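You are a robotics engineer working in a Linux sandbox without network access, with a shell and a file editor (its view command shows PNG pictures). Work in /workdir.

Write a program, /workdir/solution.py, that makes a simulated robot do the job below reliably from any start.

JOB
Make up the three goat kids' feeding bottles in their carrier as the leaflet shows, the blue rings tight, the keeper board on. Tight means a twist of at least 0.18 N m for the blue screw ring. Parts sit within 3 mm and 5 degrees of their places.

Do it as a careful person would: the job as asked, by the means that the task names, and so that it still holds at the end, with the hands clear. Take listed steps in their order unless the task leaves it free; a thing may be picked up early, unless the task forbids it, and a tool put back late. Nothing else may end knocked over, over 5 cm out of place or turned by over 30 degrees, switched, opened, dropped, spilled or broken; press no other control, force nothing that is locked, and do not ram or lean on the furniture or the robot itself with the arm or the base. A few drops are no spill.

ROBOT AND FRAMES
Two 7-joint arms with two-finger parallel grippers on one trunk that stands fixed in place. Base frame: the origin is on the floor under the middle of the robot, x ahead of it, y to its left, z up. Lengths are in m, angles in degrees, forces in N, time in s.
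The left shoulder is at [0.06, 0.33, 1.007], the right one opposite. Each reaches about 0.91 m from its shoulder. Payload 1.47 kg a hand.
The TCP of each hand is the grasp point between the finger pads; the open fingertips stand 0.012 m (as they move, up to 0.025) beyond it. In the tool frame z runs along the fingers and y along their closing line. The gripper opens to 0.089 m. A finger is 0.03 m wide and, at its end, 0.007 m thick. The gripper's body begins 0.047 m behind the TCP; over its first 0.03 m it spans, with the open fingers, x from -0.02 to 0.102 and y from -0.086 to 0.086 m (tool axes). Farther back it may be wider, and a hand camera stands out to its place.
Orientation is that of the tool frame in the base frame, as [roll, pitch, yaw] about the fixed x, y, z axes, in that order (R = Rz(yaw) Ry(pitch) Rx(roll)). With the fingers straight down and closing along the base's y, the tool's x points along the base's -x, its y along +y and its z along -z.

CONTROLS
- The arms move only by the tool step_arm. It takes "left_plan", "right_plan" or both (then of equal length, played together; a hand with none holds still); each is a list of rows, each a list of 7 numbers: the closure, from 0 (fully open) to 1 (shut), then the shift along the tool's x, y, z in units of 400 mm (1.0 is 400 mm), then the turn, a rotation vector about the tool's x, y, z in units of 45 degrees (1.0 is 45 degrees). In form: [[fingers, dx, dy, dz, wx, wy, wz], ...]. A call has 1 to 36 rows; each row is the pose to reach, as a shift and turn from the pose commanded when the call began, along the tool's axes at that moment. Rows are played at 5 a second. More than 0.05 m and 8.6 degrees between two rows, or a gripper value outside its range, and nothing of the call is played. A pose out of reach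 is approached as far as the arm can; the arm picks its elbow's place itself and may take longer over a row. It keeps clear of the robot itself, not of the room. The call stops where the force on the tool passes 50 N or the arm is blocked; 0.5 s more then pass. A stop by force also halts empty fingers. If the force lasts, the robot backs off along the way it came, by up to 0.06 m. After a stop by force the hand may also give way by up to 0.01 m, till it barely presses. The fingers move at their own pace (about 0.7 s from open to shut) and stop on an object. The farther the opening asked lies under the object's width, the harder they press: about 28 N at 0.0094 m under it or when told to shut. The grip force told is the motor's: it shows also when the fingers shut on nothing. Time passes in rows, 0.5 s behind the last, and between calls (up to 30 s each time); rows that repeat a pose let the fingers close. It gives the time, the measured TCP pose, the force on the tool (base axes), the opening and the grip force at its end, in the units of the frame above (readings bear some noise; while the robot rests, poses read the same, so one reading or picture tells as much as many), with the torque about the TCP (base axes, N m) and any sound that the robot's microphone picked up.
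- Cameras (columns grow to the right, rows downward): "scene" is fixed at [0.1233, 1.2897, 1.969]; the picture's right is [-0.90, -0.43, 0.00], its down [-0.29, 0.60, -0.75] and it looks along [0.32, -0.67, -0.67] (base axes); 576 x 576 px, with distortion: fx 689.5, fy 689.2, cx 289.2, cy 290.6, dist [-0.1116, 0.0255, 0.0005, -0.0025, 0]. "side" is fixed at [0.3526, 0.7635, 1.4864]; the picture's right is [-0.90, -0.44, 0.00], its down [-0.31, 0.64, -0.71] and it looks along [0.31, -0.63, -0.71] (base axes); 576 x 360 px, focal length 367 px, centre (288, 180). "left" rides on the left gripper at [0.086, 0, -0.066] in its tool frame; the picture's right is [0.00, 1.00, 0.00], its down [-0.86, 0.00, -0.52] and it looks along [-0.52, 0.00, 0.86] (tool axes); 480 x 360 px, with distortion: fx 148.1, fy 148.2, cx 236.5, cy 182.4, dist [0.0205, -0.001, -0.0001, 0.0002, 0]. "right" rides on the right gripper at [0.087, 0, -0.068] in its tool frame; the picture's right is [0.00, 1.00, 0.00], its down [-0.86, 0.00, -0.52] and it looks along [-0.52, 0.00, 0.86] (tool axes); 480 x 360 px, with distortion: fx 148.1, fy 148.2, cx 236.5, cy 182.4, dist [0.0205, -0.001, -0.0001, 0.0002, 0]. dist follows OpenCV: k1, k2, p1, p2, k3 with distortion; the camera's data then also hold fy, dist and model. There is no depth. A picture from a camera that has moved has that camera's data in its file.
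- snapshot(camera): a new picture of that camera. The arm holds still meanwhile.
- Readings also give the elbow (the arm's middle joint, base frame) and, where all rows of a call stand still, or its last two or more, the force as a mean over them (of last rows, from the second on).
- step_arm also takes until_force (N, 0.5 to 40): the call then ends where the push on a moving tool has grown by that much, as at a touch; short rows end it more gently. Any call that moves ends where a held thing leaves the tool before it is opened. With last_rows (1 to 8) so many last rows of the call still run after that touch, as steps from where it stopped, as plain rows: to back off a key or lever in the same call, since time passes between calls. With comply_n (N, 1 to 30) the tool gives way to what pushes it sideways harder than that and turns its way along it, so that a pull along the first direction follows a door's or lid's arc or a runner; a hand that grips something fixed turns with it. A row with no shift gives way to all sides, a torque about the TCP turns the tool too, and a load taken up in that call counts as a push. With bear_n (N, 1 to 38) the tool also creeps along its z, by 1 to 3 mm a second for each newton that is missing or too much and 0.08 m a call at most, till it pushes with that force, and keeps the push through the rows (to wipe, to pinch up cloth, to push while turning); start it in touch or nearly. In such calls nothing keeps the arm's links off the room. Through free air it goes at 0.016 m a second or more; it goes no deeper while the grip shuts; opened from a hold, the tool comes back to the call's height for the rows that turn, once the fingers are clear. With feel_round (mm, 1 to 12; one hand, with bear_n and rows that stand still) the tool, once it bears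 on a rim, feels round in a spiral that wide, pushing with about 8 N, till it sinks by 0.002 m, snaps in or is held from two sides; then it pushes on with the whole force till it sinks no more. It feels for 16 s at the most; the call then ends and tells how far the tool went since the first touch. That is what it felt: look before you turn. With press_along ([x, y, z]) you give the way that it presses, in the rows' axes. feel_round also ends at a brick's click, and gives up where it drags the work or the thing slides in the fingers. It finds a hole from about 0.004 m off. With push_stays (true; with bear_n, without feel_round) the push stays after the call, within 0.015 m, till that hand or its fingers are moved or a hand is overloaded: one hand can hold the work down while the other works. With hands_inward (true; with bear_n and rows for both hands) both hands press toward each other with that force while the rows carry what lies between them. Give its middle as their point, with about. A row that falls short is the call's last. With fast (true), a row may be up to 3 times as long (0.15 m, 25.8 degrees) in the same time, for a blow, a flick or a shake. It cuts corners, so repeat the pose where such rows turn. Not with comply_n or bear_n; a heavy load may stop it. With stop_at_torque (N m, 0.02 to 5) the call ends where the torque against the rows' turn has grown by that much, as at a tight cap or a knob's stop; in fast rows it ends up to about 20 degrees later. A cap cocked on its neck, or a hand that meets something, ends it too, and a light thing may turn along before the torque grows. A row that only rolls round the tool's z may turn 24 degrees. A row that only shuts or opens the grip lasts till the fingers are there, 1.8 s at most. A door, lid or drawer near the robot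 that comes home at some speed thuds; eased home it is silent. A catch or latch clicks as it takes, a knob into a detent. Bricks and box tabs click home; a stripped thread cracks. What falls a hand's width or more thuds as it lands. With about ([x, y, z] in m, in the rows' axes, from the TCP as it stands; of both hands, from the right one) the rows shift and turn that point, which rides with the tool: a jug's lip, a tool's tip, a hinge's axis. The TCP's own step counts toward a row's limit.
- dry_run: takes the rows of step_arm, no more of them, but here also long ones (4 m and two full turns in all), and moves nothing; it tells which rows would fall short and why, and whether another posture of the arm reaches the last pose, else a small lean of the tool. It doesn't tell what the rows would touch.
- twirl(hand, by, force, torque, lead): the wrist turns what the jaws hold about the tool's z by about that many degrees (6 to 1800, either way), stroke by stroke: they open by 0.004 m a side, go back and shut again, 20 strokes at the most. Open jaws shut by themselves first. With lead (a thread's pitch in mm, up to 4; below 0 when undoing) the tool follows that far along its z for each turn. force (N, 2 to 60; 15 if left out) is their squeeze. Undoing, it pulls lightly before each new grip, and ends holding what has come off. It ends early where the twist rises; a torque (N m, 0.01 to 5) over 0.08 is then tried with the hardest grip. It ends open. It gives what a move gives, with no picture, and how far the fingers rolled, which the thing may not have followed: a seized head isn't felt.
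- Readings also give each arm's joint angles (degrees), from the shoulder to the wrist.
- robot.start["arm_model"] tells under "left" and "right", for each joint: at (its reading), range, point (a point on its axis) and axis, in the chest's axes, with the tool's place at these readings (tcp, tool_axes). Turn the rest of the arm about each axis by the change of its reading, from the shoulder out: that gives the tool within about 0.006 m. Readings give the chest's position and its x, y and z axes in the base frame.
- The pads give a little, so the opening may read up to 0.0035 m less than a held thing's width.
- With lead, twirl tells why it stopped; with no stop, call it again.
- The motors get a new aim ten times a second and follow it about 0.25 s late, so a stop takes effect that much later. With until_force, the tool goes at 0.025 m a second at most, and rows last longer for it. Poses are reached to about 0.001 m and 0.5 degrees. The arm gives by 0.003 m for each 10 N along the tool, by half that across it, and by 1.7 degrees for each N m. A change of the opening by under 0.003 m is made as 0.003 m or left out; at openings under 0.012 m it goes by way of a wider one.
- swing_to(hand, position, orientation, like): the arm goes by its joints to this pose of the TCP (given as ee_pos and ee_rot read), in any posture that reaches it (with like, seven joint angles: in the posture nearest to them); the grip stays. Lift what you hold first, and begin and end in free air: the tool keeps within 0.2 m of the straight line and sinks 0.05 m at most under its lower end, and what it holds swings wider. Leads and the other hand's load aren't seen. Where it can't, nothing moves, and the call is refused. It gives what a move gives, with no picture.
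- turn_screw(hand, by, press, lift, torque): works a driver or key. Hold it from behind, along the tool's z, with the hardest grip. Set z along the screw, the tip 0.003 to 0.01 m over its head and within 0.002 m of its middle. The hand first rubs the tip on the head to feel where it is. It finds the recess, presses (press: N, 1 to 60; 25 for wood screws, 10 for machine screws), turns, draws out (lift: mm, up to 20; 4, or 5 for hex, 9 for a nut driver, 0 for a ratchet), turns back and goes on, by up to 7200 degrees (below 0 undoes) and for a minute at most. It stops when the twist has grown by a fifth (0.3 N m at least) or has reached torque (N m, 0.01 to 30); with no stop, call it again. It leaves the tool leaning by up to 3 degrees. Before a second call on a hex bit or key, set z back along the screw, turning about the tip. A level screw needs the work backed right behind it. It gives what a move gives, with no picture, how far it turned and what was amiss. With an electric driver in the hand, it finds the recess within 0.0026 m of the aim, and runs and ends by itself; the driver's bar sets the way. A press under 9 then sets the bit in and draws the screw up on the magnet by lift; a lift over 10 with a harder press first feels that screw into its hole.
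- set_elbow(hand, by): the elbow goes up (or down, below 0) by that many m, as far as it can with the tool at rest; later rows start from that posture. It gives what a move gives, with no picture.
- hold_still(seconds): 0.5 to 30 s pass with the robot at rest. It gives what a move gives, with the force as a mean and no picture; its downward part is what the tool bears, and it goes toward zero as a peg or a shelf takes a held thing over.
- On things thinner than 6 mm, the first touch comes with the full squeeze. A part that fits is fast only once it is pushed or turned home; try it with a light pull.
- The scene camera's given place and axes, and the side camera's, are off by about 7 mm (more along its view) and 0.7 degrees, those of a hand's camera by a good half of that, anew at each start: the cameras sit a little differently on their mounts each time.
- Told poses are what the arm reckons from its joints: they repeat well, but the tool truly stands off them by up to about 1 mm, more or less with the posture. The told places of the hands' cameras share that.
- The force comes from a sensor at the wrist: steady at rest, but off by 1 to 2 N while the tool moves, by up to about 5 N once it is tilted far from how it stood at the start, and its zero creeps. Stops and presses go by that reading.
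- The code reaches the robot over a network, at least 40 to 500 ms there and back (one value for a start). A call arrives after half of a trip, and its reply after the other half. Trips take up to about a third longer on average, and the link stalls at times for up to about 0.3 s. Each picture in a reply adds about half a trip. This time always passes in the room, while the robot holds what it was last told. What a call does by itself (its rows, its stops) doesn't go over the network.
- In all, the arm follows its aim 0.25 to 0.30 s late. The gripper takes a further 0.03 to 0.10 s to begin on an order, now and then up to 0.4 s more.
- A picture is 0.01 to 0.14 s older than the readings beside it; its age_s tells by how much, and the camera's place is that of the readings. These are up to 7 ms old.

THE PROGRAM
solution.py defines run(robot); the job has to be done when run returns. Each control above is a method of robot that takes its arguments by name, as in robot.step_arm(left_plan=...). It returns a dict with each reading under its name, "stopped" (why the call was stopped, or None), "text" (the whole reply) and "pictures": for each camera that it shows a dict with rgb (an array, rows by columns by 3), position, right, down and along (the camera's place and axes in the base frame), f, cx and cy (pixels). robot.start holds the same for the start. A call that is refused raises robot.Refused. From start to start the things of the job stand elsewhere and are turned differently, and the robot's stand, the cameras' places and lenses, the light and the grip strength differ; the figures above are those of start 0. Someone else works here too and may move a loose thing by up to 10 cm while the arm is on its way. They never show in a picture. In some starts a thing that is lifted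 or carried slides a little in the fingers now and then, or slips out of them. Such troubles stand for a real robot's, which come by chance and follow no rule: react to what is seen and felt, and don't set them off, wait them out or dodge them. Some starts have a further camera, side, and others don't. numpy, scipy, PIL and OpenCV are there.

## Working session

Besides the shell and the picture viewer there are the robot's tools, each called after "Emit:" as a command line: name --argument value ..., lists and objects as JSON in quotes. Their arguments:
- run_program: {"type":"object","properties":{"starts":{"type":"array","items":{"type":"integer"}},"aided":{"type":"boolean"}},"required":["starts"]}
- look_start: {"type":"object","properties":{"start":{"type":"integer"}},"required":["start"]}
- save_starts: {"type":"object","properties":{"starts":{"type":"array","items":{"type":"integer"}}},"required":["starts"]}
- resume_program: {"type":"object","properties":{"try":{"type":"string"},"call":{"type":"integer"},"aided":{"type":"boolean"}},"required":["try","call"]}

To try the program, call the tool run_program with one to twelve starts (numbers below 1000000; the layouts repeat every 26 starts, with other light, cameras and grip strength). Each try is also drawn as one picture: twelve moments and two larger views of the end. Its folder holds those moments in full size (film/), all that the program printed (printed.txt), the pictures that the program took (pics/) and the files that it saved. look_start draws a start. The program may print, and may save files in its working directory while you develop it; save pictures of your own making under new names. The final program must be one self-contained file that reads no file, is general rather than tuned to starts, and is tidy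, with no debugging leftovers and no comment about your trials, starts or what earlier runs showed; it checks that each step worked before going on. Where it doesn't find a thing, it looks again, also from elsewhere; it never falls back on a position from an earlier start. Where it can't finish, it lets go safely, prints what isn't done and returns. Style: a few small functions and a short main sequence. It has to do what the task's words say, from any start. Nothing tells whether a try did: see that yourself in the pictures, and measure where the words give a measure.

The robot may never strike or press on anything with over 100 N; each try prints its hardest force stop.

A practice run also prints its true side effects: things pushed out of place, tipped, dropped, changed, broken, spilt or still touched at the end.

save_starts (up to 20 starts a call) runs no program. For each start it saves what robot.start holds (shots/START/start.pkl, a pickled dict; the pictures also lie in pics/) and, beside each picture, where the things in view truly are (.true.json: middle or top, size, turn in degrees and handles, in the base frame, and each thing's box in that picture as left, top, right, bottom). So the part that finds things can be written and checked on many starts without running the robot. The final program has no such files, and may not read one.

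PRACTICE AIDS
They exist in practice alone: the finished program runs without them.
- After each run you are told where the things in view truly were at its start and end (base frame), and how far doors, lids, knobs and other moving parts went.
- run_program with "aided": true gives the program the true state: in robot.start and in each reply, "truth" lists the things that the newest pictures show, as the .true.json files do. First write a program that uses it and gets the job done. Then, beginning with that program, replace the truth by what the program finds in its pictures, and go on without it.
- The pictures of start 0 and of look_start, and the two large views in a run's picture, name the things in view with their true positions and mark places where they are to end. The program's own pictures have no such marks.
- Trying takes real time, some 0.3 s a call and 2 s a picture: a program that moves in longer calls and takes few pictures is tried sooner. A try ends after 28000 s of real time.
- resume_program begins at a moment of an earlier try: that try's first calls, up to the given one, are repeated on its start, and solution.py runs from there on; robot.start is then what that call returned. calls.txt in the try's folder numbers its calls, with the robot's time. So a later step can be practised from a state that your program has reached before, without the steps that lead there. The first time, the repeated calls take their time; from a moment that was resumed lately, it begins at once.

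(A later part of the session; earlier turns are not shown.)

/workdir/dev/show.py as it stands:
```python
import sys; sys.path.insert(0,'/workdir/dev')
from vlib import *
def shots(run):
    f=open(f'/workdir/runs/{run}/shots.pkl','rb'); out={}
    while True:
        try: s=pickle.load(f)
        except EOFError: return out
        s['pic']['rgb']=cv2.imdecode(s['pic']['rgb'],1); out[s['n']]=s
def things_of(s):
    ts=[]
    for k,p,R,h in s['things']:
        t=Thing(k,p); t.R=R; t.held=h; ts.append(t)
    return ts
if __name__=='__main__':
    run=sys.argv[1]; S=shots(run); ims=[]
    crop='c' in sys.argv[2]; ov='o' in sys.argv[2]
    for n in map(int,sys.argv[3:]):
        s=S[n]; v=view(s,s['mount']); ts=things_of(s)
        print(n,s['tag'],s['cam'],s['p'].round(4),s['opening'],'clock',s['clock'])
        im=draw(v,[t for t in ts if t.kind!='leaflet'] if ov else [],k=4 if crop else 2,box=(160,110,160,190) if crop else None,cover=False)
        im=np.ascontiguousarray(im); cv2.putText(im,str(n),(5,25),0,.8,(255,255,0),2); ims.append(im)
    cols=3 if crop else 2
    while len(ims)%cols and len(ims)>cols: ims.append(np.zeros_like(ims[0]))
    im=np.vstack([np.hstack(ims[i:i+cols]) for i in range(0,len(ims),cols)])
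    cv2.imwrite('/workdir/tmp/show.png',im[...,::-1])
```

```bash
cd /workdir; cat src/g_job.py
```

```text
# ---------------------------------------------------------------- the job

COUNTS = {'carrier': 1, 'board': 1, 'ring': 3, 'valve': 3, 'teat': 3, 'leaflet': 1, 'bottle': 3}
# Poses for looking over the table: x, y, z, heading, lean.
LOOKOUTS = {'left': [(.66, .17, .95, -15, 5), (.62, .20, .95, -75, 25), (.62, .16, .95, 0, 40),
                     (.62, .22, .95, 55, 20), (.62, .42, .98, 0, 30)],
            'right': [(.64, -.20, .92, 20, 45), (.64, -.12, .92, 70, 15), (.62, -.16, .92, -30, 25),
                      (.55, -.30, .98, 10, 30)]}
# Per kind: the height over its seat at which it is lined up, and how far short of the seat it may touch.
# A squeezed teat stops on the valve's stem and sinks home when let go; a ring stops on the thread.
LANDINGS = {'bottle': (.045, .015), 'valve': (.016, .006), 'teat': (.021, .02), 'ring': (.028, .0125),
            'board': (.03, .01)}
CENTRED_ON = {'valve': ['bottle'], 'teat': ['valve'], 'ring': ['bottle', 'teat']}
HANDY_LEANS = {'left': range(13, 33), 'right': range(13, 48)}
THREAD_PITCH, THREAD_LENGTH, TIGHT = 0.003, 0.006, 0.26


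class Job:
    def __init__(self, robot):
        self.left, self.right = self.arms = Arm(robot, 'left'), Arm(robot, 'right')
        self.loose = []

    def others(self, thing):
        return [part for t in self.loose if t is not thing for part in (t, *t.riders)]

    def of_kind(self, *kinds):
        return [t for t in self.loose if t.kind in kinds]

    @property
    def carrier(self):
        return self.of_kind('carrier')[0]

    def to_come(self):
        """The bottles as they will stand in the carrier."""
        return [self.carrier.seated(kind, x) for x in POCKETS for kind in ('bottle', 'teat', 'ring')]

    # ------------------------------------------------------------ looking

    def tour(self, arm, shift=0.0):
        self.give_way(arm)
        views = []
        for x, y, z, heading, lean in LOOKOUTS[arm.side]:
            self.travel(arm, np.array([x + shift, y, max(z, self.headroom(arm) - 0.01)]), pose(heading, lean))
            views.append(arm.look())
        return views

    def survey(self):
        """Find everything, and find how each hand camera sits on its bracket."""
        for arm in self.arms:
            arm.swing(*self.home(arm))
        tours = [self.tour(self.right), self.tour(self.left)]
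        views = tours[0] + tours[1]
        marks = [t for kind in ('carrier', 'board', 'ring', 'valve', 'teat')
                 for t in candidates(kind, views, [], COUNTS[kind])]
        for tour in tours:
            fit(marks, tour, mount=True, reaches=(10, 8, 6, 4, 3, 2, 2, 2))
        for shift in (0.04, -0.05, None):
            for kind, count in COUNTS.items():
                self.loose += find(kind, views, self.loose, count - len(self.of_kind(kind)))
            missing = [k for k, count in COUNTS.items() if k != 'leaflet' and len(self.of_kind(k)) < count]
            if not missing:
                return
            if shift:
                views = self.tour(self.right, shift) + self.tour(self.left, shift)
        raise Trouble('these were not found: ' + ', '.join(missing))

    def refresh(self, view, target=None):
        """Measure the target anew, and follow other things that were moved. Returns whether the target shows."""
        seen = target is not None and locate(target, [view], self.others(target))
        for thing in self.loose:
            if thing not in (target, self.left.held, self.right.held) and thing.kind != 'leaflet':
                follow(thing, [view], self.others(thing))
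        return seen

    def search(self, thing):
        """Look all over the table for a thing that is not where it was, and may have fallen over."""
        for shift in (0, -0.07, 0.05):
            views = [view for arm in self.arms if not arm.held for view in self.tour(arm, shift)]
            found = find_lost(thing, views, self.others(thing))
            if found:
                thing.p, thing.R = found.p, found.R
                return
        raise Trouble(f'a {thing.kind} is lost')

    def inspect(self, kind, x, view, **options):
        """Measure the part that should be at this place in the carrier."""
        others = [self.carrier.seated(k, at) for k, at in self.carrier.load if at != x or SEATS[k] > SEATS[kind]]
        return measure(self.carrier.seated(kind, x), [view], self.loose + others, **options)

    # ------------------------------------------------------------ moving about

    def home(self, arm):
        return np.array([0.5, 0.42 * arm.sign, 1.0]), pose(0, arm.lean if arm.held else 25)

    def park(self, arm):
        """Take the arm aside, and undo the drift of its posture."""
        if np.linalg.norm(arm.p - self.home(arm)[0]) > 0.03:
            self.travel(arm, *self.home(arm))
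            if not arm.held:
                arm.swing(*self.home(arm))

    def give_way(self, arm):
        """Take the other arm out of this one's way."""
        self.park(self.right if arm is self.left else self.left)

    def headroom(self, arm):
        """The height of the TCP at which the hand and its load pass over everything."""
        tops = [t.at(SURFACES[t.kind])[:, 2].max() for t in self.others(arm.held) if t.kind != 'leaflet']
        return max([TABLE + 0.135, *tops]) + 0.02 + max(0.03, np.linalg.norm(arm.held_p) if arm.held else 0)

    def travel(self, arm, p, R):
        """Go up, across and down again; a short way is gone directly."""
        if np.linalg.norm((p - arm.p)[:2]) < 0.015 and abs(heading_of(R @ arm.R.T)) < 8:
            return arm.move((p, R))
        z = self.headroom(arm)
        start, end = (q + UP * max(0, z - q[2]) for q in (arm.p, p))
        arm.move((start, arm.R), (end, R), *[(end, R)] * int(p[2] < z - 0.02), (p, R))

    # ------------------------------------------------------------ taking

    def best_grip(self, arm, thing, more=()):
        """The cost of the easiest way to take a thing, and its heading and lean."""
        points = obstacles(self.others(thing) + list(more), thing.p)
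        headings, leans = arm.bearing(thing.p) + np.arange(-100, 101, 10), LEANS
        if thing.kind == 'board':
            headings, leans = [(thing.yaw + 180) % 180 - 180], (10, 15)
        elif 20 < thing.tilt < 165:
            headings = thing.pointing + np.array([-180, 0, 180])
        costs = [(awkwardness(arm, thing, *way, points), way) for way in product(headings, leans)]
        return min((cost + self.later_cost(arm, thing, *way) if cost < 100 else cost, way) for cost, way in costs)

    def later_cost(self, arm, thing, heading, lean):
        """The grip has to let a fallen part be tipped up, and a square one be lined up with the carrier."""
        if not thing.upright:
            return best_tipping(pose(heading, lean).T @ thing.R)[0] / 3
        if thing.kind != 'board' and (lean not in HANDY_LEANS[arm.side] or abs(heading - arm.bearing(thing.p)) > 75):
            return 55
        if thing.kind not in ('bottle', 'board'):
            return 0
        seat = self.carrier.seated(*next(step for step in STEPS[len(self.carrier.load):] if step[0] == thing.kind))
        return min(50, awkwardness(self.left, seat, heading + seat.yaw - thing.yaw, lean,
                                   obstacles(self.others(thing), seat.p), 0.006))

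    def choose_arm(self, thing):
        cost = self.best_grip(self.left, thing)[0]
        if thing.kind in ('bottle', 'board') or cost < 14 or cost <= self.best_grip(self.right, thing)[0]:
            return self.left
        return self.right

    def try_to_take(self, arm, thing, R):
        """One go at gripping a thing. Returns False if it was not where it was expected."""
        width = grip_width(thing)
        self.give_way(arm)
        arm.closure = 1 - (width + JAW_GAP) / 0.089
        self.travel(arm, grip_point(thing, R) + UP * HOVER, R)
        for allowed in (0.01, 0.003):
            expected = grip_point(thing, R)
            if not self.refresh(arm.look(), thing):
                arm.rise(HOVER)
                if not self.refresh(arm.look(), thing):
                    self.search(thing)
                return False
            p = grip_point(thing, R)
            room = clearance(obstacles(self.others(thing), p), p, R, arm.opening)
            if np.linalg.norm(p - expected) > allowed or room < 0.001:
                return False
            if arm.p[2] > p[2] + 0.01:
                arm.move((p + UP * 0.025, R))
                if arm.play([(p, R)], until_force=6):
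                    arm.rise(HOVER)
                    return False
        arm.settle(p, R)
        if not arm.grip(width):
            arm.jaws(width + JAW_GAP)
            arm.rise(HOVER)
            return False
        arm.hold(thing)
        arm.held_p[1] = 0
        if thing.kind == 'board':
            arm.held_R = arm.R.T @ turn_about(UP, arm.heading)
        arm.rise(0.02)
        return True

    def take(self, thing):
        """Pick a thing up, upright, with the arm that suits it, and return that arm."""
        for go in range(10):
            arm = self.choose_arm(thing)
            cost, way = self.best_grip(arm, thing)
            if cost > 100 or go == 6:
                self.make_room(thing)
            elif self.try_to_take(arm, thing, pose(*way)):
                if thing.upright:
                    return arm
                self.set_down(arm)
                self.search(thing)
        raise Trouble(f'a {thing.kind} could not be gripped')

    def make_room(self, thing):
        """Draw the board away from the carrier; for any other part, move its nearest neighbour."""
        if thing.kind == 'board':
            return self.draw_off(thing)
        for other in sorted(self.of_kind(*SMALL), key=lambda t: np.linalg.norm(t.p - thing.p)):
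            if 0 < np.linalg.norm(other.p - thing.p) < 0.1 and self.best_grip(self.choose_arm(other), other)[0] < 100:
                return self.set_down(self.take(other))
        raise Trouble(f'there is no room to grip a {thing.kind}')

    def draw_off(self, board):
        """Slide the board sideways, with the shut fingers in its middle hole."""
        arm, R = self.left, pose((board.yaw + 180) % 180 - 180, 10)
        offset, away = UP * 0.006 - R[:, 2] * fingertip(0), R[:, 1] * np.sign(R[:, 1] @ (board.p - self.carrier.p))
        self.give_way(arm)
        arm.closure = 1.0
        self.travel(arm, board.p + offset + UP * HOVER, R)
        expected = board.p
        if not self.refresh(arm.look(), board):
            return self.search(board)
        if np.linalg.norm(board.p - expected) < 0.005 and not arm.play([(board.p + offset, R)], until_force=6):
            arm.play([(board.p + offset + away * 0.035, R)], until_force=10)
            board.p = board.p + away * 0.022
        arm.rise(HOVER)

    def fetch(self, kind):
        """Get a thing of this kind into the left hand: first one that sits badly, else the easiest."""
        thing = min(self.of_kind(kind), key=lambda t: (not self.carrier.bears(t), self.best_grip(self.left, t)[0]))
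        for _ in range(3):
            arm = self.take(thing)
            if arm is self.left and (kind == 'board' or round(arm.lean) in HANDY_LEANS['left']):
                return thing
            self.set_down(arm)
        raise Trouble(f'a {kind} could not be passed to the left hand')

    def check_grip(self, arm, view):
        """See how the held thing sits in the fingers now."""
        thing = arm.held
        if not arm.gripping:
            raise Trouble(f'a {thing.kind} slipped out of the fingers')
        seen = measure(thing, [view], [], freedom=IN_HAND, reaches=(8, 6, 4, 3, 2, 2))
        if seen.support > FAIR:
            thing.p, thing.R = seen.p, seen.R
            arm.hold(thing)

    # ------------------------------------------------------------ putting down

    def lower(self, arm, foot, R, gap):
        """Lower the held thing onto its place. Returns how far short of it the thing came to rest."""
        p = foot - R @ arm.held_p
        if not arm.play([(p + UP * gap, R)], until_force=6):
            arm.settle(p + UP * gap, R)
            arm.play([(p - UP * 0.006, R)], step=0.002, until_force=7 if arm.held.kind in ('bottle', 'board') else 4)
        return arm.held.p[2] - foot[2]

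    def let_go(self, arm, thing, z):
        """Leave the thing standing at this height."""
        arm.held, thing.p, thing.R = None, np.array([*thing.p[:2], z]), turn_about(UP, thing.yaw)
        arm.jaws(arm.width + 0.007)
        arm.rise(HOVER)

    def free_spot(self, arm, lean):
        """A clear place on the table for the held thing, from which the left arm can take it."""
        thing, spots = arm.held, []
        points = np.vstack([t.at(SURFACES[t.kind]) for t in self.others(thing) + self.to_come()])
        tree, rim = cKDTree(points[:, :2]), (SOLIDS[thing.kind][0][0] @ thing.R.T)[:, :2]
        later = [(self.left, 20)] if thing.upright else [(arm, LEANS[0]), (arm, LEANS[-1])]
        for x, y in product(np.arange(0.56, 0.8, 0.02), np.arange(-0.32, 0.6, 0.02)):
            spot, room = Thing(thing.kind, (x, y, TABLE)), tree.query(np.vstack([rim, rim / 2]) + (x, y))[0].min()
            if room > 0.015:
                near = points[np.linalg.norm(points - spot.p, axis=1) < 0.28]
                costs = [min(150, awkwardness(a, spot, self.putting_heading(a, spot.p), way, near))
                         for a, way in [(arm, lean), *later]]
                spots.append((costs[0] + np.mean(costs[1:]) + 0.1 / min(room, 0.06) + 0.3 / (x - TABLE_EDGE)
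                              + np.linalg.norm(spot.p - thing.p), x, y))
        if not spots or min(spots)[0] > 100:
            raise Trouble(f'there is no free place for a {thing.kind}')
        return np.array([*min(spots)[1:], TABLE])

    def putting_heading(self, arm, foot):
        square = arm.held and arm.held.kind not in SMALL and arm.held.upright
        return arm.heading if square else arm.bearing(foot)

    def set_down(self, arm):
        """Stand the held thing on a free place on the table, as nearly upright as the hand can lean."""
        thing = arm.held
        lean, allowed = (arm.lean, 0.012) if thing.upright else (best_tipping(arm.held_R)[1], 0.04)
        self.give_way(arm)
        foot = self.free_spot(arm, lean)
        for _ in range(3):
            R = pose(self.putting_heading(arm, foot), lean)
            self.travel(arm, foot - R @ arm.held_p + UP * 0.07, R)
            view = arm.look()
            self.check_grip(arm, view)
            self.refresh(view)
            planned, foot = foot, self.free_spot(arm, lean)
            if np.allclose(planned, foot) and (self.lower(arm, foot, R, allowed) < allowed or not arm.gripping):
                return self.let_go(arm, thing, TABLE)
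        raise Trouble(f'a {thing.kind} could not be put down')

    def clear_carrier(self):
        """Move away the parts that could not be reached once the bottles stand in the carrier."""
        for thing in self.of_kind(*SMALL):
            now, later = (min(self.best_grip(a, thing, more)[0] for a in self.arms) for more in ((), self.to_come()))
            if later > max(27, now + 5):
                self.set_down(self.take(thing))

    # ------------------------------------------------------------ seating

    def seat_pose(self, thing, foot):
        """The tool's axes for seating the held thing upright."""
        arm = self.left
        upright = turn_about(UP, self.carrier.yaw) @ arm.held_R.T
        if thing.kind in ('bottle', 'board'):
            return upright
        lean, points = np.degrees(np.arcsin(upright[2, 0])), obstacles(self.others(thing), foot)
        points = points[np.linalg.norm((points - foot)[:, :2], axis=1) > 0.033]
        heading = min(arm.bearing(foot) + np.arange(-40, 41, 10),
                      key=lambda h: awkwardness(arm, Thing(thing.kind, foot), h, lean, points, 0.007))
        return turn_about(UP, heading - heading_of(upright)) @ upright

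    def aim(self, thing, x):
        """Measure the seat from just in front of it, with the held thing in the same picture."""
        arm = self.left
        for _ in range(4):
            expected = self.carrier.seated(thing.kind, x).p
            R = self.seat_pose(thing, expected)
            back = 0.1 * ahead(heading_of(R) + 90) if thing.kind == 'board' else 0.045 * ahead(heading_of(R))
            self.give_way(arm)
            self.travel(arm, np.array([*(expected - R @ arm.held_p)[:2], self.headroom(arm)]) - back, R)
            view = arm.look()
            self.check_grip(arm, view)
            if not self.refresh(view, self.carrier):
                self.search(self.carrier)
                continue
            foot = self.carrier.seated(thing.kind, x).p
            below = [self.inspect(kind, x, view) for kind in CENTRED_ON.get(thing.kind, [])]
            if below:
                foot[:2] = np.mean([part.p[:2] for part in below], 0)
            if np.linalg.norm(foot - expected) < 0.006 and all(part.support > FAIR for part in below):
                return foot
        raise Trouble(f'the place for a {thing.kind} could not be seen')

    def put_on(self, thing, x):
        """Lower the held thing until it is on its seat or has slipped onto it, and return the seat."""
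        arm, (gap, allowed) = self.left, LANDINGS[thing.kind]
        for _ in range(3):
            foot = self.aim(thing, x)
            R = self.seat_pose(thing, foot)
            arm.move((np.array([*(foot - R @ arm.held_p)[:2], arm.p[2]]), R))
            if any(-0.005 < self.lower(arm, foot, R, gap) < allowed or not arm.gripping for _ in range(2)):
                return foot
        raise Trouble(f'a {thing.kind} does not go home')

    def sits(self, kind, x):
        """Look whether a part that was let go sits in its place."""
        part = self.inspect(kind, x, self.left.look(), freedom=ON_SEAT)
        offset = part.p - self.carrier.seated(kind, x).p
        return part.support > FAIR and np.hypot(*offset[:2]) < 0.004 and abs(offset[2]) < (
            0.008 if kind == 'teat' else 0.005)

    # ------------------------------------------------------------ screwing

    def turn_ring(self, foot, heading, lean, sink=0.0, step=8.0, **options):
        """Turn the hand about the ring's axis. Returns why it stopped early, if it did."""
        arm = self.left
        offset = arm.R.T @ (foot - arm.p)
        shares = np.linspace(0, 1, int(abs(heading - arm.heading) / step) + 2)[1:]
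        axes = [pose(arm.heading + (heading - arm.heading) * s, lean) for s in shares]
        return arm.play([(foot - UP * sink * s - R @ offset, R) for s, R in zip(shares, axes)],
                        turn=step + 0.5, **options)

    def twist(self, foot):
        arm = self.left
        arm.rest()
        return (arm.moment + np.cross(arm.p - foot, arm.force))[2]

    def regrip_ring(self, foot, heading):
        """Take the ring anew at this heading. Returns the twist that the open hand reads."""
        arm, R = self.left, pose(heading, 20)
        arm.jaws(0.051)
        self.turn_ring(foot, heading, 20, step=20, fast=True)
        arm.settle(grip_point(Thing('ring', foot), R), R)
        slack = self.twist(foot)
        if not arm.grip(GRIPS['ring'][1]) or arm.opening < 0.04:
            raise Trouble('a ring is not on its bottle')
        return slack

    def is_tight(self, foot, slack):
        """Turn on in small steps, until the ring holds the twist at rest."""
        for _ in range(6):
            if self.twist(foot) - slack > TIGHT:
                return True
            self.turn_ring(foot, self.left.heading - 2, 20)
        return self.twist(foot) - slack > TIGHT

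    def screw(self, seat):
        """Screw the held ring down, stroke by stroke. One that binds in its first turn is undone again."""
        arm, turned, tight = self.left, 0.0, False
        span = [h for h in arm.bearing(seat) + np.arange(-60, 71, 5)
                if arm.spare_reach(grip_point(Thing('ring', seat), pose(h, 20)), pose(h, 20)) > 0.013]
        if len(span) < 5:
            raise Trouble('a ring is too far away to be turned')
        self.turn_ring(seat, arm.heading - 30, arm.lean, 0.001)
        while not tight:
            if turned > 1500:
                raise Trouble('a ring does not come tight')
            foot = seat + UP * max(0.002, THREAD_LENGTH - THREAD_PITCH * turned / 360)
            slack = self.regrip_ring(foot, span[-1])
            tight = self.turn_ring(foot, span[0], 20, 0.0015, stop_at_torque=0.17) and self.is_tight(foot, slack)
            turned += span[-1] - arm.heading
        if turned < 360:
            for _ in np.arange(0, turned + 150, span[-1] - span[0]):
                self.regrip_ring(foot, span[0])
                self.turn_ring(foot, span[-1], 20, -0.001)
            raise Trouble('a ring binds on its thread')

    # ------------------------------------------------------------ steps

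    def fit_part(self, kind, x):
        if kind == 'bottle':
            self.clear_carrier()
        thing = self.fetch(kind)
        seat = self.put_on(thing, x)
        self.left.held = None
        try:
            if kind == 'ring':
                self.screw(seat)
        finally:
            self.let_go(self.left, thing, seat[2] + THREAD_LENGTH * (kind == 'ring'))
        self.loose.remove(thing)
        if kind != 'ring' and not self.sits(kind, x):
            self.loose.append(thing)
            raise Trouble(f'a {kind} did not stay in its place')
        self.carrier.load.append((kind, x))

    def empty_hands(self):
        """Put down what is still held, and look for what has slipped out."""
        for arm in self.arms:
            thing = arm.held
            if thing and arm.gripping:
                self.set_down(arm)
            elif thing:
                self.let_go(arm, thing, TABLE)
                self.search(thing)

    def do_step(self, kind, x):
        for tries_left in range(4, -1, -1):
            try:
                self.empty_hands()
                return self.fit_part(kind, x)
            except Trouble:
                if not tries_left:
                    raise

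    def withdraw(self):
        """Put down what is still held, if need be on what is right below it, and take the hands away."""
        with suppress(Trouble):
            self.empty_hands()
        for arm in self.arms:
            with suppress(Trouble):
                if arm.held:
                    self.lower(arm, np.array([*arm.held.p[:2], TABLE]), arm.R, 0.01)
                    self.let_go(arm, arm.held, TABLE)
                self.park(arm)


STEPS = [(kind, x) for kind in ('bottle', 'valve', 'teat', 'ring') for x in POCKETS[::-1]] + [('board', 0.0)]


def run(robot):
    job, steps = Job(robot), list(STEPS)
    try:
        job.survey()
        while steps:
            job.do_step(*steps[0])
            steps.pop(0)
    except Exception as trouble:
        print(f'Stopped: {trouble}. Not fitted:', ', '.join(kind for kind, _ in steps))
    job.withdraw()
```

```bash
cd /workdir; cat dev/probe_seton.py; cat tmp/v.txt; cat dev/mkv; cat dev/mk; cat dev/harness.py; cat dev/t28.py; ls runs | tail -30
```

```text
def run(robot):
    job = Job(robot); arm = job.left; arm.closure = 1.0; state = {}
    tr = robot.snapshot(camera='left')['truth']
    seat = np.array([*min((u for u in tr if 'feeding' in u['name']), key=lambda u: np.linalg.norm((u['centre'] - arm.p)[:2]))['centre'][:2], .859])
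    def read():
        tr = robot.snapshot(camera='left')['truth']
        near = lambda name: min((u for u in tr if name in u['name']), key=lambda u: np.linalg.norm((u['centre'] - seat)[:2]))
        a = int(near('ring')['yaw'] - near('feeding')['yaw']); state['near'] = near
        state['turn'] = state.get('turn', 0) + (state.get('a', a) - a + 150) % 360 - 150; state['a'] = a
        z = round(near('ring')['centre'][2] * 1000) % 10, round(near('feeding')['centre'][2] * 1000) % 10; new = z != state.get('z'); state['z'] = z
        return '%d%s' % (state['turn'], '(r%d b%d)' % z if new else '')
    foot = lambda: seat + UP * max(0.002, THREAD_LENGTH - THREAD_PITCH * state['turn'] / 360)
    def spin(top, to=630):
        while state['turn'] < to:
            job.regrip_ring(foot(), top); job.turn_ring(foot(), top - min(110, to + 12 - state['turn']), 20, 0.001); read()
    def curve(top, plan):
        for step, n in plan:
            slack = job.regrip_ring(foot(), top - 20); out = []
            for _ in range(n):
                job.turn_ring(foot(), arm.heading - step, 20, step / 120000)
                out.append('%s:%.2f' % (read(), job.twist(foot()) - slack))
            print('  ', ' '.join(out).replace(':0.', ':.'))
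    print(read(), state['a'], [(k, state['near'](k)['centre'], state['near'](k)['tilt']) for k in ('feeding', 'teat', 'ring')]); top = arm.bearing(seat) + 55
    VARIANT
arm.jaws(.051); print(read())
    spin(top, 665); print(read())
    curve(top, ((4, 12), (3, 10)))
    arm.jaws(.055); read(); seat[:2] = state['near']('ring')['centre'][:2]
    curve(top - 40, ((-4, 12),))
#!/bin/bash
cd /workdir; python3 - <<'P'
import glob
open('solution.py','w').write(''.join(open(f).read() for f in sorted(glob.glob('src/*.py')))+open('dev/probe_seton.py').read().replace('VARIANT',open('tmp/v.txt').read()))
P
python3 -m py_compile solution.py
#!/bin/bash
# dev/mk [h] : build solution.py (h = with the dev harness)
cd /workdir; cat src/*.py > solution.py; [ "$1" = h ] && cat dev/harness.py >> solution.py; python3 -m py_compile solution.py; wc -l solution.py


# ======== dev harness (aided) ========
import pickle, builtins, time, traceback
LOG = open('log.txt', 'w'); SH = open('shots.pkl', 'wb')
def log(*a): builtins.print('%6.1f' % G['clock'], *a, file=LOG, flush=True)
G = dict(clock=0., truth=[], job=None, n=0, stack=[], calls=0)
KIND = {'carrier': 'carrier', 'feeding': 'bottle', 'valve': 'valve', 'teat': 'teat', 'ring': 'ring', 'keeper': 'board', 'leaflet': 'leaflet'}
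HALF = {'carrier': .0675, 'bottle': .059, 'valve': .0114, 'teat': .024, 'ring': .011, 'board': .006, 'leaflet': .133}
def mm(v): return '[' + ' '.join('%.1f' % (1000 * x) for x in v) + ']'
def true_of(t):
    c = t.at((0, 0, HALF[t.kind])); ts = [u for u in G['truth'] if any(k in u['name'] and v == t.kind for k, v in KIND.items())]
    if not ts: return None, None
    u = min(ts, key=lambda u: np.linalg.norm(u['centre'] - c)); return u, c - u['centre']
def err(t):
    u, e = true_of(t)
    if u is None: return t.kind + ' no-truth'
    return '%s e%s tilt%d/%d%s s%.2f/%d' % (t.kind, mm(e), u['tilt'], t.tilt, ' y%.1f' % ((t.yaw - u['yaw'] + 45) % 90 - 45) if t.kind in YAWS else '', getattr(t, 'support', -1), getattr(t, 'seen', -1))
class Spy:
    def __init__(s, r): s.r = r; s.start = r.start; s.Refused = r.Refused
    def __getattr__(s, n):
        def f(**kw):
            r = getattr(s.r, n)(**kw); G['calls'] += 1
            G['clock'] = r.get('clock', G['clock'])
            if 'truth' in r and n == 'snapshot': G['truth'] = r['truth']
            if n != 'snapshot':
                G['last'] = r
                for l in r['text'].split('\n'):
                    if l and not l.startswith(('left', 'right', 'chest', 'clock', 'stops so far')) and 'changed by as much' not in l and 'torque grew' not in l: log('   TEXT', G['calls'], '/'.join(G['stack']), l[:90])
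                if 'left the tool' in r['text'] or 'thud' in r['text']:
                    for a in (G['job'].left, G['job'].right):
                        if a.held:
                            s.r.hold_still(seconds=1); G['calls'] += 2; G['truth'] = s.r.snapshot(camera='scene')['truth']
                            log('   DROP', a.side, r[a.side + '_ee_pos'], r[a.side + '_opening'], a.held.kind, true_of(a.held)[0])
            return r
        return f
_look = Arm.look
def look(s):
    v = _look(s); j = G['job']; G['n'] += 1; G['view'] = v
    pic = dict(v.picture); pic['rgb'] = cv2.imencode('.png', pic['rgb'])[1]
    pickle.dump(dict(n=G['n'], tag='/'.join(G['stack']), cam=s.side, pic=pic, p=s.p, R=s.R, opening=s.opening, truth=G['truth'], mount=s.mount.copy(), clock=G['clock'],
                     things=[(t.kind, t.p.copy(), t.R.copy(), t is s.held) for t in j.others(None)]), SH); SH.flush()
    if s.held:
        u, e = true_of(s.held)
        if u is None or np.linalg.norm(e) > .0025 or abs(u['tilt'] - s.held.tilt) > 3: log('   SLIP? #%d' % G['n'], err(s.held), 'open', s.opening)
    return v
Arm.look = look
def wrap(name, after=None):
    f = getattr(Job, name)
    def g(s, *a, **k):
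        G['job'] = s; G['stack'].append(name)
        try: r = f(s, *a, **k)
        except Trouble as t:
            if G.get('tr') is not t: G['tr'] = t; log('TROUBLE in', name, t, 'call', G['calls'])
            raise
        except Exception:
            log(traceback.format_exc()); raise
        finally: G['stack'].pop()
        if after: after(s, r, *a)
        return r
    setattr(Job, name, g)
def q(arm): return 'q' + str([round(x) for x in G['last'][arm.side + '_joint angles']]).replace(' ', '')
wrap('survey', lambda s, r: log('survey', [t.kind[0] + '%.2f' % t.support for t in s.loose], 'mounts', [(mm(a.mount[:3]), np.degrees(a.mount[3:]).round(2).tolist()) for a in (s.left, s.right)]))
wrap('try_to_take', lambda s, r, arm, t, R: log('take #%d' % G['n'], arm.side, r, t.kind, t.p.round(3), 'h%.0f l%.0f' % (arm.heading, arm.lean), 'open', arm.opening, q(arm)))
def after_aim(s, r, t, x):
    tg = s.carrier if t.kind in ('bottle', 'board') else Thing(CENTRED_ON[t.kind][0], [*r[:2], TABLE + SEATS[CENTRED_ON[t.kind][0]]]); a, b = true_of(t)[1], true_of(tg)[1]
    log(' aim #%d' % G['n'], 'held', err(t), '| target', err(tg), '| MISS', mm((b - a)[:2]) if a is not None and b is not None else None)
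wrap('aim', after_aim)
wrap('lower', lambda s, r, arm, foot, *a: log('  lower', arm.held.kind, 'short %.1f' % (r * 1000), 'lat', mm((arm.held.p - foot)[:2]), 'f', arm.force, 'stop', bool(arm.stopped), q(arm), 'call', G['calls'], 'REJ' if foot[2] > .745 and not -.005 < r < LANDINGS[arm.held.kind][1] else ''))
wrap('set_down', lambda s, r, arm: log('set_down', arm.side, arm.p.round(3)))
wrap('twist', lambda s, r, foot: log('    twist %.3f h%.0f' % (r, s.left.heading), 'f', s.left.force, 'z %.4f' % s.left.p[2], 'open', s.left.opening))
def after_tight(s, r, foot, slack): G['tw'] = (s.left.moment + np.cross(s.left.p - foot, s.left.force))[2] - slack
wrap('is_tight', after_tight)
wrap('screw', lambda s, r, seat: log('  screwed twist %.2f' % G['tw']))
wrap('fit_part', lambda s, r, kind, x: log('DONE #%d' % G['n'], kind, 'call', G['calls']))
def after_sits(s, r, kind, x):
    u = s.inspect(kind, x, G['view'], freedom=ON_SEAT); t = true_of(u)[0]
    log('  sits', kind, r, mm(u.p - s.carrier.seated(kind, x).p), 'tilt %.1f' % np.degrees(np.arccos(u.R[2, 2])), 's%.2f' % u.support, t and (t['centre'], t['tilt']))
wrap('sits', after_sits)
_refresh = Job.refresh
def refresh(s, view, target=None):
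    was = [(t, t.p.copy()) for t in s.loose]; r = _refresh(s, view, target)
    for t, p in was:
        if np.linalg.norm(t.p - p) > .008: log('  MOVED #%d' % G['n'], 'target' if t is target else 'side', t.p[:2].round(3), 'by', mm((t.p - p)[:2]), err(t))
    if target and not r: log('  UNSEEN #%d' % G['n'], err(target))
    return r
Job.refresh = refresh
wrap('search', lambda s, r, t: log('  SEARCHED', err(t)))
wrap('draw_off', lambda s, r, t: log('  DRAWN', t.p.round(3), s.left.force))
wrap('make_room', lambda s, r, t: log('  ROOM for', t.kind))
for n in ('empty_hands', 'tour', 'put_on', 'fetch', 'clear_carrier'): wrap(n)
_run = run
def run(robot):
    t0 = time.process_time()
    try: _run(Spy(robot))
    except Exception: log(traceback.format_exc()); builtins.print('CRASH')
    log('END cpu %.0f' % (time.process_time() - t0))
import sys,re; sys.path.insert(0,'/workdir/dev')
from show import *
out=[]
for d in sorted(sum([glob.glob(f'/workdir/runs/{a}*') for a in sys.argv[1:]],[])):
    run=d.split('/')[-1]
    try: S=shots(run)
    except Exception: continue
    L=open(d+'/log.txt').read().split('\n'); aim=None; tw=[]
    for l in L:
        m=re.search(r' aim #(\d+) held ring',l)
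        if m: aim=int(m[1]); tw=[]
        m=re.search(r'twist (-?[\d.]+) h(-?\d+) .* open ([\d.]+)',l)
        if m: tw.append((float(m[1]),int(m[2]),float(m[3])>.048))
        m=re.search(r'DONE #(\d+) ring',l)
        if m and aim:
            s=S[aim]; held=[t for t in s['things'] if t[3]][0]; rings=[u for u in s['truth'] if 'ring' in u['name']]
            r0=min(rings,key=lambda u:np.linalg.norm(u['centre']-held[1])); spot=held[1]+.045*s['R'][:,0]
            b0=min((u for u in s['truth'] if 'feeding' in u['name']),key=lambda u:np.linalg.norm((u['centre']-spot)[:2]))
            end=None
            for n in range(aim+1,max(S)+1):
                near=lambda k:[u for u in S[n]['truth'] if k in u['name'] and np.linalg.norm((np.array(u['centre'])-b0['centre'])[:2])<.01]
                if near('ring') and near('feeding'): end=near('ring')[0],near('feeding')[0]; break
            if not end: continue
            rounds=sum(1 for a,b in zip(tw,tw[1:]) if a[2] and not b[2])
            turn=(r0['yaw']-b0['yaw'])-(end[0]['yaw']-end[1]['yaw'])
            out.append((run,aim,round((turn+180)%360-180),round(end[0]['yaw']-end[1]['yaw']),rounds,sum(t[2] for t in tw),end[0]['centre'][2],round(tw[-1][0],2)))
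t=np.array([o[2] for o in out]); print(len(t),np.percentile(t,[0,5,25,50,75,95,100]))
import collections
print(sorted(collections.Counter(t.tolist()).items()))
print('multi-round:',[(o[0][4:],o[2],o[4]) for o in out if o[4]>1])
print('final rel yaw',sorted(o[3] for o in out))
pickle.dump(out,open('/workdir/tmp/turns.pkl','wb'))
034_start5
035_start1
035_start12
035_start20
035_start21
035_start22
035_start25
036_start200
036_start201
036_start202
036_start203
036_start204
036_start205
036_start206
036_start207
036_start208
036_start209
036_start210
036_start211
037_start205
038_start205
039_start200
040_start200
040_start205
041_start210
042_start200
043_start205
044_start205
045_start205
046_start200
```

```bash
cd /workdir; cat src/e_arm.py; cat src/a_head.py; sed -n 1,140p src/b_shapes.py
```

```text
# ---------------------------------------------------------------- arms

class Trouble(Exception):
    """A step did not work."""


def pose(heading, lean):
    """Tool axes: the fingers lean from straight down toward the heading, the camera on the far side."""
    return turn_about(UP, heading) @ turn_about(np.array([0, 1, 0]), -lean) @ np.diag([1.0, -1.0, -1.0])


def ahead(heading):
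    return turn_about(UP, heading)[:, 0]


class Arm:
    def __init__(self, robot, side):
        self.robot, self.side, self.sign = robot, side, 1 if side == 'left' else -1
        self.shoulder = np.array([0.06, 0.33 * self.sign, 1.007])
        self.mount, self.closure, self.width, self.held = np.zeros(6), 0.0, 0.0, None
        self.read(robot.start)

    def read(self, reply):
        self.p, self.force, self.moment = (
            np.array(reply[f'{self.side}_{name}']) for name in ('ee_pos', 'wrist_force', 'moment'))
        self.R = Rotation.from_euler('xyz', reply[f'{self.side}_ee_rot'], degrees=True).as_matrix()
        self.opening, self.stopped = reply[f'{self.side}_opening'], reply.get('stopped')
        if self.held:
            self.held.p, self.held.R = self.p + self.R @ self.held_p, self.R @ self.held_R

    def call(self, control, **arguments):
        try:
            self.read(getattr(self.robot, control)(**arguments))
        except self.robot.Refused as refusal:
            raise Trouble(f'the {self.side} arm refused a move: {refusal}') from None

    @property
    def heading(self):
        return heading_of(self.R)

    @property
    def lean(self):
        return np.degrees(np.arcsin(self.R[2, 0]))

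    @property
    def gripping(self):
        return 0.6 * self.width < self.opening < self.width + 0.004

    def hold(self, thing):
        self.held, self.held_p, self.held_R = thing, self.R.T @ (thing.p - self.p), self.R.T @ thing.R

    def bearing(self, p):
        return np.degrees(np.arctan2(*(p - self.shoulder)[1::-1]))

    def spare_reach(self, p, R):
        wrist = p - 0.247 * R[:, 2] - self.shoulder
        along = wrist @ R[:, 2]
        return 0.649 - np.hypot(along, np.linalg.norm(wrist - along * R[:, 2]) - 0.076)

    def within_reach(self, p, R):
        while self.spare_reach(p, R) < 0.003:
            p = p - 0.001 * ahead(self.bearing(p))
        return p

    def play(self, way, step=0.04, turn=8.0, **options):
        """Go through the poses in turn. Returns why the arm stopped early, if it did."""
        poses, p0, R0 = [], self.p, self.R
        for p, R in way:
            spin = Rotation.from_matrix(R @ R0.T).as_rotvec(degrees=True)
            count = int(max(np.linalg.norm(p - p0) / step, np.linalg.norm(spin) / turn) + 0.999) or 1
            poses += [(p0 + (p - p0) * s, turn_about(spin, s) @ R0) for s in np.arange(1, count + 1) / count]
            p0, R0 = p, R
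        for first in range(0, len(poses), 36):
            rows = [[self.closure, *self.R.T @ (self.within_reach(p, R) - self.p) / 0.4,
                     *Rotation.from_matrix(self.R.T @ R).as_rotvec(degrees=True) / 45]
                    for p, R in poses[first:first + 36]]
            self.call('step_arm', **{f'{self.side}_plan': np.array(rows).tolist()}, **options)
            if self.stopped:
                break
        return self.stopped

    def move(self, *way, **options):
        """Move through free air."""
        if self.play([*way, way[-1]], **options):
            raise Trouble(f'the {self.side} arm stopped: {self.stopped}')
        if np.linalg.norm(self.within_reach(*way[-1]) - self.p) > 0.008:
            raise Trouble(f'the {self.side} arm fell short')

    def settle(self, p, R):
        for _ in range(3):
            if np.linalg.norm(self.within_reach(p, R) - self.p) > 0.0005:
                self.move((p, R), step=0.02)

    def rise(self, by):
        self.move((self.p + UP * by, self.R))

    def jaws(self, width):
        self.closure = float(np.clip(1 - width / 0.089, 0, 1))
        self.call('step_arm', **{f'{self.side}_plan': [[self.closure, 0, 0, 0, 0, 0, 0]]})

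    def grip(self, width):
        """Shut the jaws. Returns whether they stopped on something of this width."""
        self.width = width
        self.jaws(0)
        return self.gripping

    def rest(self):
        self.call('hold_still', seconds=0.5)

    def swing(self, p, R):
        """Go to a pose with the elbow up and the wrist untwisted."""
        angles = Rotation.from_matrix(R).as_euler('xyz', degrees=True)
        self.call('swing_to', hand=self.side, position=p.tolist(), orientation=angles.tolist(),
                  like=[0, 10, 0, 90, 0, 60, 0])

    def look(self):
        picture = self.robot.snapshot(camera=self.side)['pictures'][self.side]
        return View(picture, self.mount, self.p, self.R, self.opening)
"""Make up three feeding bottles in their carrier: bottles, valves, teats, rings, keeper board.

Things are found by colour in the hand cameras and measured by fitting their outlines to edges.
The left arm assembles; the right arm passes it whatever it cannot take itself.
"""
import copy
from contextlib import suppress
from itertools import product

import cv2
import numpy as np
from scipy.spatial import cKDTree
from scipy.spatial.transform import Rotation

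UP = np.array([0.0, 0.0, 1.0])
TABLE, TABLE_EDGE = 0.74, 0.5


# ---------------------------------------------------------------- shapes

def disc(radius, z, x=0.0):
    a = np.linspace(0, 2 * np.pi, 32, endpoint=False)
    return np.column_stack([x + radius * np.cos(a), radius * np.sin(a), np.full(32, z)])


def slab(half_x, half_y, z, x=0.0, corner=0.0002):
    """A rectangle with rounded corners."""
    a = np.radians([q + d for q in (0, 90, 180, 270) for d in (0.01, 30, 60, 89.99)])
    xs = np.sign(np.cos(a)) * (half_x - corner) + corner * np.cos(a)
    ys = np.sign(np.sin(a)) * (half_y - corner) + corner * np.sin(a)
    return np.column_stack([x + xs, ys, np.full(16, z)])


SMALL = ('valve', 'teat', 'ring')
POCKETS, POSTS = (-0.084, 0.0, 0.084), (-0.128, 0.128)
# Height of each part's foot over the carrier's when it is home.
SEATS = {'bottle': .015, 'valve': .125, 'teat': .135, 'ring': .119, 'board': .116}
# Convex pieces of each kind, as stacks of outlines over the middle of its foot.
SOLIDS = {
    'bottle': [[slab(.026, .026, .004, corner=.0083), slab(.026, .026, .0874, corner=.0083), disc(.0217, .097)],
               [disc(.0177, .097), disc(.0177, .118)]],
    'valve': [[disc(.0175, .0083), disc(.0175, .0102)], [disc(.008, .0102), disc(.007, .0225)],
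              [disc(.0144, 0), disc(.0144, .0083)]],
    'teat': [[disc(.017, 0), disc(.017, .004)], [disc(.011, .004), disc(.011, .018), disc(.0065, .0296)],
             [disc(.006, .0296), disc(.0062, .043), disc(.0035, .0478)]],
    'ring': [[disc(.0214, 0), disc(.0214, .022)]],
    'board': [[slab(.1423, .0296, .011)]],
    'carrier': [[slab(.1418, .0389, .003), slab(.1418, .0389, .0522)]]
    + [[disc(.0096, .0522, x), disc(.0096, .1164, x)] for x in POSTS],
    'leaflet': [[slab(.209, .008, 0) - (0, .0875, 0)], [slab(.21, .0965, 0)],
                [slab(.21, .001, 0) - (0, .0955, 0), slab(.21, .001, .265) + (0, .028, 0)]]}
# Rims of the openings in their tops.
OPENINGS = {'bottle': [disc(.0147, .118)], 'ring': [disc(.0112, .022)],
            'board': [disc(.024, .011, x) for x in POCKETS],
            'carrier': [slab(.0266, .0268, .0495, x) for x in POCKETS]}
# CHANNEL is the mix of red, green and blue in which a kind stands out.
# HUE is its log(red / green) and log(blue / green), and how far a pixel may be off them.
CHANNEL = {'bottle': (0, 0, 1), 'valve': (.5, .5, -1), 'teat': (1, -1, 0), 'ring': (-.5, -.5, 1),
           'board': (1, -1, 0), 'carrier': (1, 0, -1), 'leaflet': (2, -2, 0)}
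HUE = {'bottle': (.17, .11, .06), 'valve': (.29, -.52, .28), 'teat': (.92, .01, .28), 'ring': (-.16, .51, .28),
       'board': (.49, .04, .14), 'carrier': (.4, -.16, .14), 'leaflet': (.21, .08, .1)}
YAWS = {'bottle': range(-125, -45, 15), 'board': range(-180, 0, 4), 'carrier': range(-180, 0, 4),
        'leaflet': range(-130, -49, 4)}


class Thing:
    """A part, with the middle of its foot and its axes in the base frame.

    The carrier's load lists the parts fitted so far, each as its kind and its place along the carrier."""

    def __init__(self, kind, p, yaw=0.0, load=()):
        self.kind, self.p, self.R, self.load = kind, np.array(p, float), turn_about(UP, yaw), list(load)

    @property
    def yaw(self):
        return heading_of(self.R)

    @property
    def tilt(self):
        return np.degrees(np.arccos(np.clip(self.R[2, 2], -1, 1)))

    @property
    def pointing(self):
        """The heading toward which its top is tilted."""
        return np.degrees(np.arctan2(self.R[1, 2], self.R[0, 2]))

    @property
    def upright(self):
        return self.tilt < 20

    def at(self, points):
        return self.p + np.asarray(points) @ self.R.T

    @property
    def corners(self):
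        return self.at(np.vstack([outline for stack in SOLIDS[self.kind] for outline in stack]))

    @property
    def middle(self):
        return (self.corners.min(0) + self.corners.max(0)) / 2

    def seated(self, kind, x):
        return Thing(kind, self.at((x, 0, SEATS[kind])), self.yaw)

    def bears(self, thing):
        return np.all(abs((thing.middle - self.p) @ self.R)[:2] < (0.14, 0.04))

    @property
    def riders(self):
        return [self.seated(*entry) for entry in self.load]


def turn_about(axis, degrees):
    return Rotation.from_rotvec(axis * degrees, degrees=True).as_matrix()


def heading_of(R):
    return np.degrees(np.arctan2(R[1, 0], R[0, 0]))


def fingertip(opening):
    """How far the fingertips stand beyond the TCP."""
    return 0.055 * np.sqrt(1 - (0.64 - (0.089 - opening) / 0.11) ** 2) - 0.0302
```

View /workdir/start0/pics/000_scene.png

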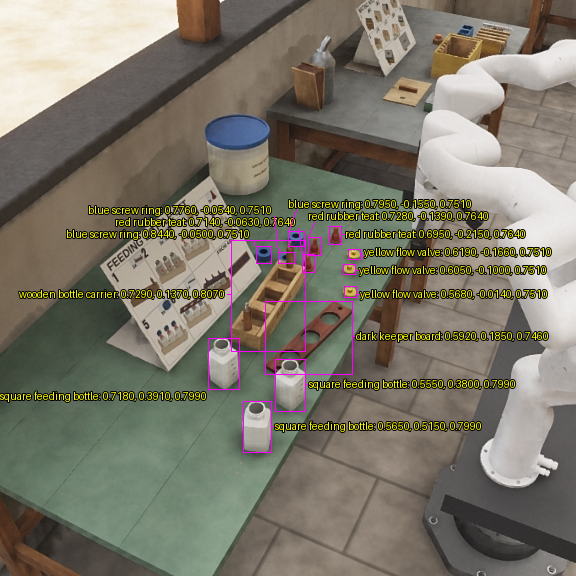

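```bash
cd /workdir; for r in 037 038 039 040 041 042 043 045 046; do for d in runs/${r}_*; do echo "== $d"; grep -v '^$' $d/printed.txt | cut -c1-520 | head -24; done; done
```

```text
== runs/037_start205
grip 21.2 slack 0.04 turned 47 True [-0.07, -0.02, -0.01, 0.08, 0.11, 0.15, 0.19, 0.17, 0.25] open 0.0436 [(-80.0, [0.707, 0.144, 0.807]), (-17.0, [0.72, 0.061, 0.87])]
grip 20.9 slack 0.01 turned 18 True [0.01, 0.02, 0.04, 0.21, 0.23, 0.13, 0.21, 0.25, 0.24] open 0.0432 [(-81.0, [0.706, 0.144, 0.807]), (-20.0, [0.72, 0.061, 0.87])]
grip 21.4 slack 0.03 turned 36 True [-0.01, -0.01, -0.01, 0.3, 0.35, 0.37, 0.28, 0.26, 0.1] open 0.0432 [(-81.0, [0.706, 0.144, 0.807]), (-43.0, [0.72, 0.061, 0.87])]
grip 20.4 slack 0.04 turned 19 True [-0.23, -0.01, -0.01, 0.28, 0.33, 0.34, 0.38, 0.27, 0.22] open 0.0436 [(-81.0, [0.706, 0.144, 0.807]), (-43.0, [0.721, 0.061, 0.87])]
== runs/038_start205
hand -36 deg; 96:0.04 93:0.02 90:0.03 87:0.02 84:0.02 81:0.02 78:0.02 75:0.03 72:0.05 69:0.14 69:0.13 68:0.11
hand -36 deg; 68:0.11 65:0.03 62:0.04 60:0.28 59:0.24 59:0.38 59:0.25 59:0.17 59:0.31 59:0.33 58:0.32 58:0.25
hand -36 deg; 58:0.17 58:0.25 58:0.31 59:0.33 58:0.26 58:0.17 59:0.32 59:0.33 58:0.35 58:0.29 58:0.18 58:0.25
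hand -36 deg; 58:0.30 58:0.31 58:0.22 58:0.19 58:0.37 58:0.32 58:0.31 58:0.24 58:0.16 58:0.22 57:0.31 57:0.34
hand -36 deg; 57:0.26 57:0.17 57:0.33 57:0.36 57:0.32 57:0.25 57:0.16 57:0.22 57:0.33 57:0.37 57:0.28 57:0.16
== runs/039_start200
at 107/-106 twist 0.25
2 106/-103:-0.00 106/-101:-0.01 106/-100:-0.15 107/-100:-0.20 108/-100:-0.18 110/-100:-0.11 112/-100:-0.05 114/-100:-0.03 116/-100:-0.03 118/-100:-0.03 120/-100:-0.04 122/-100:-0.00 124/-100:-0.03 126/-100:-0.01 [-0.3 -0.4  0. ]
-3 127/-104:-0.00 124/-105:-0.00 122/-105:0.02 119/-105:0.01 115/-105:0.04 113/-105:0.07 111/-106:0.14 108/-106:0.23 107/-106:0.23 105/-106:0.31 105/-106:0.26 104/-106:0.18 [ 0.3 -0.9 -0.2]
-3 104/-106:0.38 104/-106:0.30 103/-106:0.23 103/-106:0.24 103/-106:0.29 102/-106:0.35 102/-106:0.35 102/-106:0.29 102/-106:0.23 101/-106:0.31 101/-106:0.36 100/-106:0.39 [ 0.1 -0.4  0. ]
== runs/040_start200
first z 0.876 end z 0.87 turned 720
2 720:0.02 720:0.03 719:-0.21 718:-0.20 716:-0.22 713:-0.20 712:-0.18 710:-0.15 707:-0.12 706:-0.09
-3 706:-0.01 706:0.14 708:0.18 711:0.19 714:0.21 717:0.22 720:0.33 720:0.45 720:0.30 720:0.33 720:0.34 720:0.31
-3 720:0.36 720:0.33 720:0.30 721:0.31 720:0.29 721:0.31 720:0.19 720:0.29
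== runs/040_start205
first z 0.876 end z 0.87 turned 720
2 720:0.00 720:0.00 719:-0.21 718:-0.21 716:-0.15 714:-0.19 712:-0.22 710:-0.19 708:-0.17 706:-0.16
-3 706:0.02 707:0.18 709:0.18 712:0.22 715:0.21 717:0.24 720:0.25 720:0.36 720:0.35 720:0.22 720:0.18 720:0.14
-3 720:0.20 720:0.14 720:0.28 720:0.34 720:0.24 720:0.18 720:0.21 720:0.34
== runs/041_start210
0(z6) short 6.0 7 f-0.2 17 f2.5 27 f2.0 |27 134(z5) |134 244(z4) |244 353(z3) |353 463(z2) |462 574(z1) |574 639
   644(z0):.05 649:.01 654:.03 659:.04 664:.00 669:.01 674:.01 679:.02 684:.02 689(z1):.03 694(z0):.03 [-0.5  0.8 -0.3]
   697:.04 700:.04 703:.07 705:.15 708:.26 709:.29 710:.25 710:.30 711:.30 711:.46 711:.39 712:.34 [-0.4  1.1 -0.4]
   712:.49 713:.37 714:.30 714:.39 714:.42 715:.46 715:.10 718:.39 718:.44 719:.40 719:.39 718:.44 [-2.2 -1.4  0. ]
   718:.30 720:.39 720:.39 720:.32 721:.49 721:.39 [-1.2 -1.5 -0.1]
0(z6) short 5.6 7 f0.0 18 f0.8 28 f2.2 |27 137(z5) |137 247(z4) |247 356(z3) |357 466(z2) |466 575 |576(z1) 641
   645:.02 651(z0):.01 655:.02 661:.00 665:.02 671:.01 675:.02 680:.01 686:.03 690:.04 695:.04 [-0.4  0.2 -0.4]
   697:.07 700:.10 703:.14 706:.14 709:.16 712:.22 715:.22 718:.24 719:.53 719:.29 719:.35 719:.42 [ 0.1 -0.6 -0.2]
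   719:.34 719:.37 719:.47 719:.49 719:.50 719:.41 719:.34 719:.49 720:.48 719:.48 720:.49 720:.46 [ 0.1 -0.4 -0.5]
   720:.32 719:.32 719:.47 720:.43 720:.41 719:.57 [ 0.1  0.2 -0.3]
== runs/042_start200
0(r6 b4) 95 [('feeding', [0.699, 0.065, 0.814], 0), ('teat', [0.7, 0.065, 0.899], 0), ('ring', [0.7, 0.065, 0.876], 0)]
27 28(r7 b6) 28(r8 b6) 23(r7 b6) 17 13(r8 b6) 10(r7 b6) 6(r7 b5) 1(r8 b6) -3(r8 b4) -7 -11 -15 -20
== runs/043_start205
0(r6 b4) 55 [('feeding', [0.721, 0.062, 0.814], 0), ('teat', [0.721, 0.063, 0.899], 0), ('ring', [0.721, 0.062, 0.876], 0)]
['28'] [-0.1 -0.1  2.9]
   647:.01 652:.00 659(r0 b4):.01 664:-0.01 671:.00 678:.01 682:.01 688:-0.01 695:-0.02 700:-0.01
   701:.05 704:.10 707:.19 708:.23 709:.21 709:.16 709:.21 710:.23 710:.27 711:.26 711:.24 711:.17
   711:.22 712:.18 711:.20 712:.23 712:.27 711:.23 712:.15 712:.19 712:.29 712:.31 712:.26 713:.22
stroke 714
60(r8 b7) 56(r8 b6) 49(r8 b7) 43(r8 b6) 38(r9 b7) 32(r8 b7) 24 18(r8 b6) 12(r9 b7) 6(r8 b6) 1 -8(r8 b4) -14 -20(r9 b4) -24(r8 b4)
== runs/045_start205
0(r6 b4) 55 [('feeding', [0.721, 0.062, 0.814], 0), ('teat', [0.721, 0.063, 0.899], 0), ('ring', [0.721, 0.062, 0.876], 0)]
682(r1 b5)
704(r0 b4):0.07 t-3 [0.721, 0.061] [ 0.2 -0.8 -0.1] | 710:0.04 t-3 [0.72, 0.061] [2.  0.  2.6] | 713:0.31 t-4 [0.721, 0.061] [-0.2 -0.2  0. ] | 713:0.21 t-4 [0.72, 0.061] [ 0.5 -0.3  0.1] | 713:0.13 t-4 [0.72, 0.061] [ 1.4 -0.8  0.4] | 714:0.25 t-5 [0.72, 0.061] [ 1.2 -1.   0.2] | 714:0.24 t-5 [0.72, 0.061] [ 0.3 -0.3  0.3] | 714:0.25 t-4 [0.719, 0.061] [ 0.5 -0.9  0.2] | 714:0.11 t-4 [0.719, 0.061] [ 0.6 -1.   0.1] | 714:0.19 t-5 [0.719, 0.061] [ 1.  -0.4  0.4] | -81.0
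   714:-0.02 714:-0.18 713:-0.24 713:-0.21 713:-0.16 712:-0.12 712:-0.17 711:-0.22 711:-0.15 710:-0.23 710:-0.11 709:-0.18
   709:-0.11 707:-0.11 703:-0.03 699:-0.02 695:-0.01 691:.00
   692:.04 694:.03 698:.03 702:.02 704:.09 705:.11 706:.16 708:.23 708:.20 709:.18 709:.24 709:.25
== runs/046_start200
0(r6 b4) 95 [('feeding', [0.699, 0.065, 0.814], 0), ('teat', [0.7, 0.065, 0.899], 0), ('ring', [0.7, 0.065, 0.876], 0)]
0
677
   681:.01 685:-0.00 689:-0.01 693:.02 697:-0.02 701:-0.00 704:.09 706:.19 708:.24 708:.29 709:.25 710:.16
   710:.25 710:.30 711:.34 712:.35 713:.38 714:.34 714:.03 717:.02 718:.06 719:.17
   719:.01 720:-0.33 718:-0.18 719:-0.28 718:-0.32 718:-0.30 718:-0.16 717:-0.18 717:-0.28 716:-0.36 716:-0.21 715:.01
```

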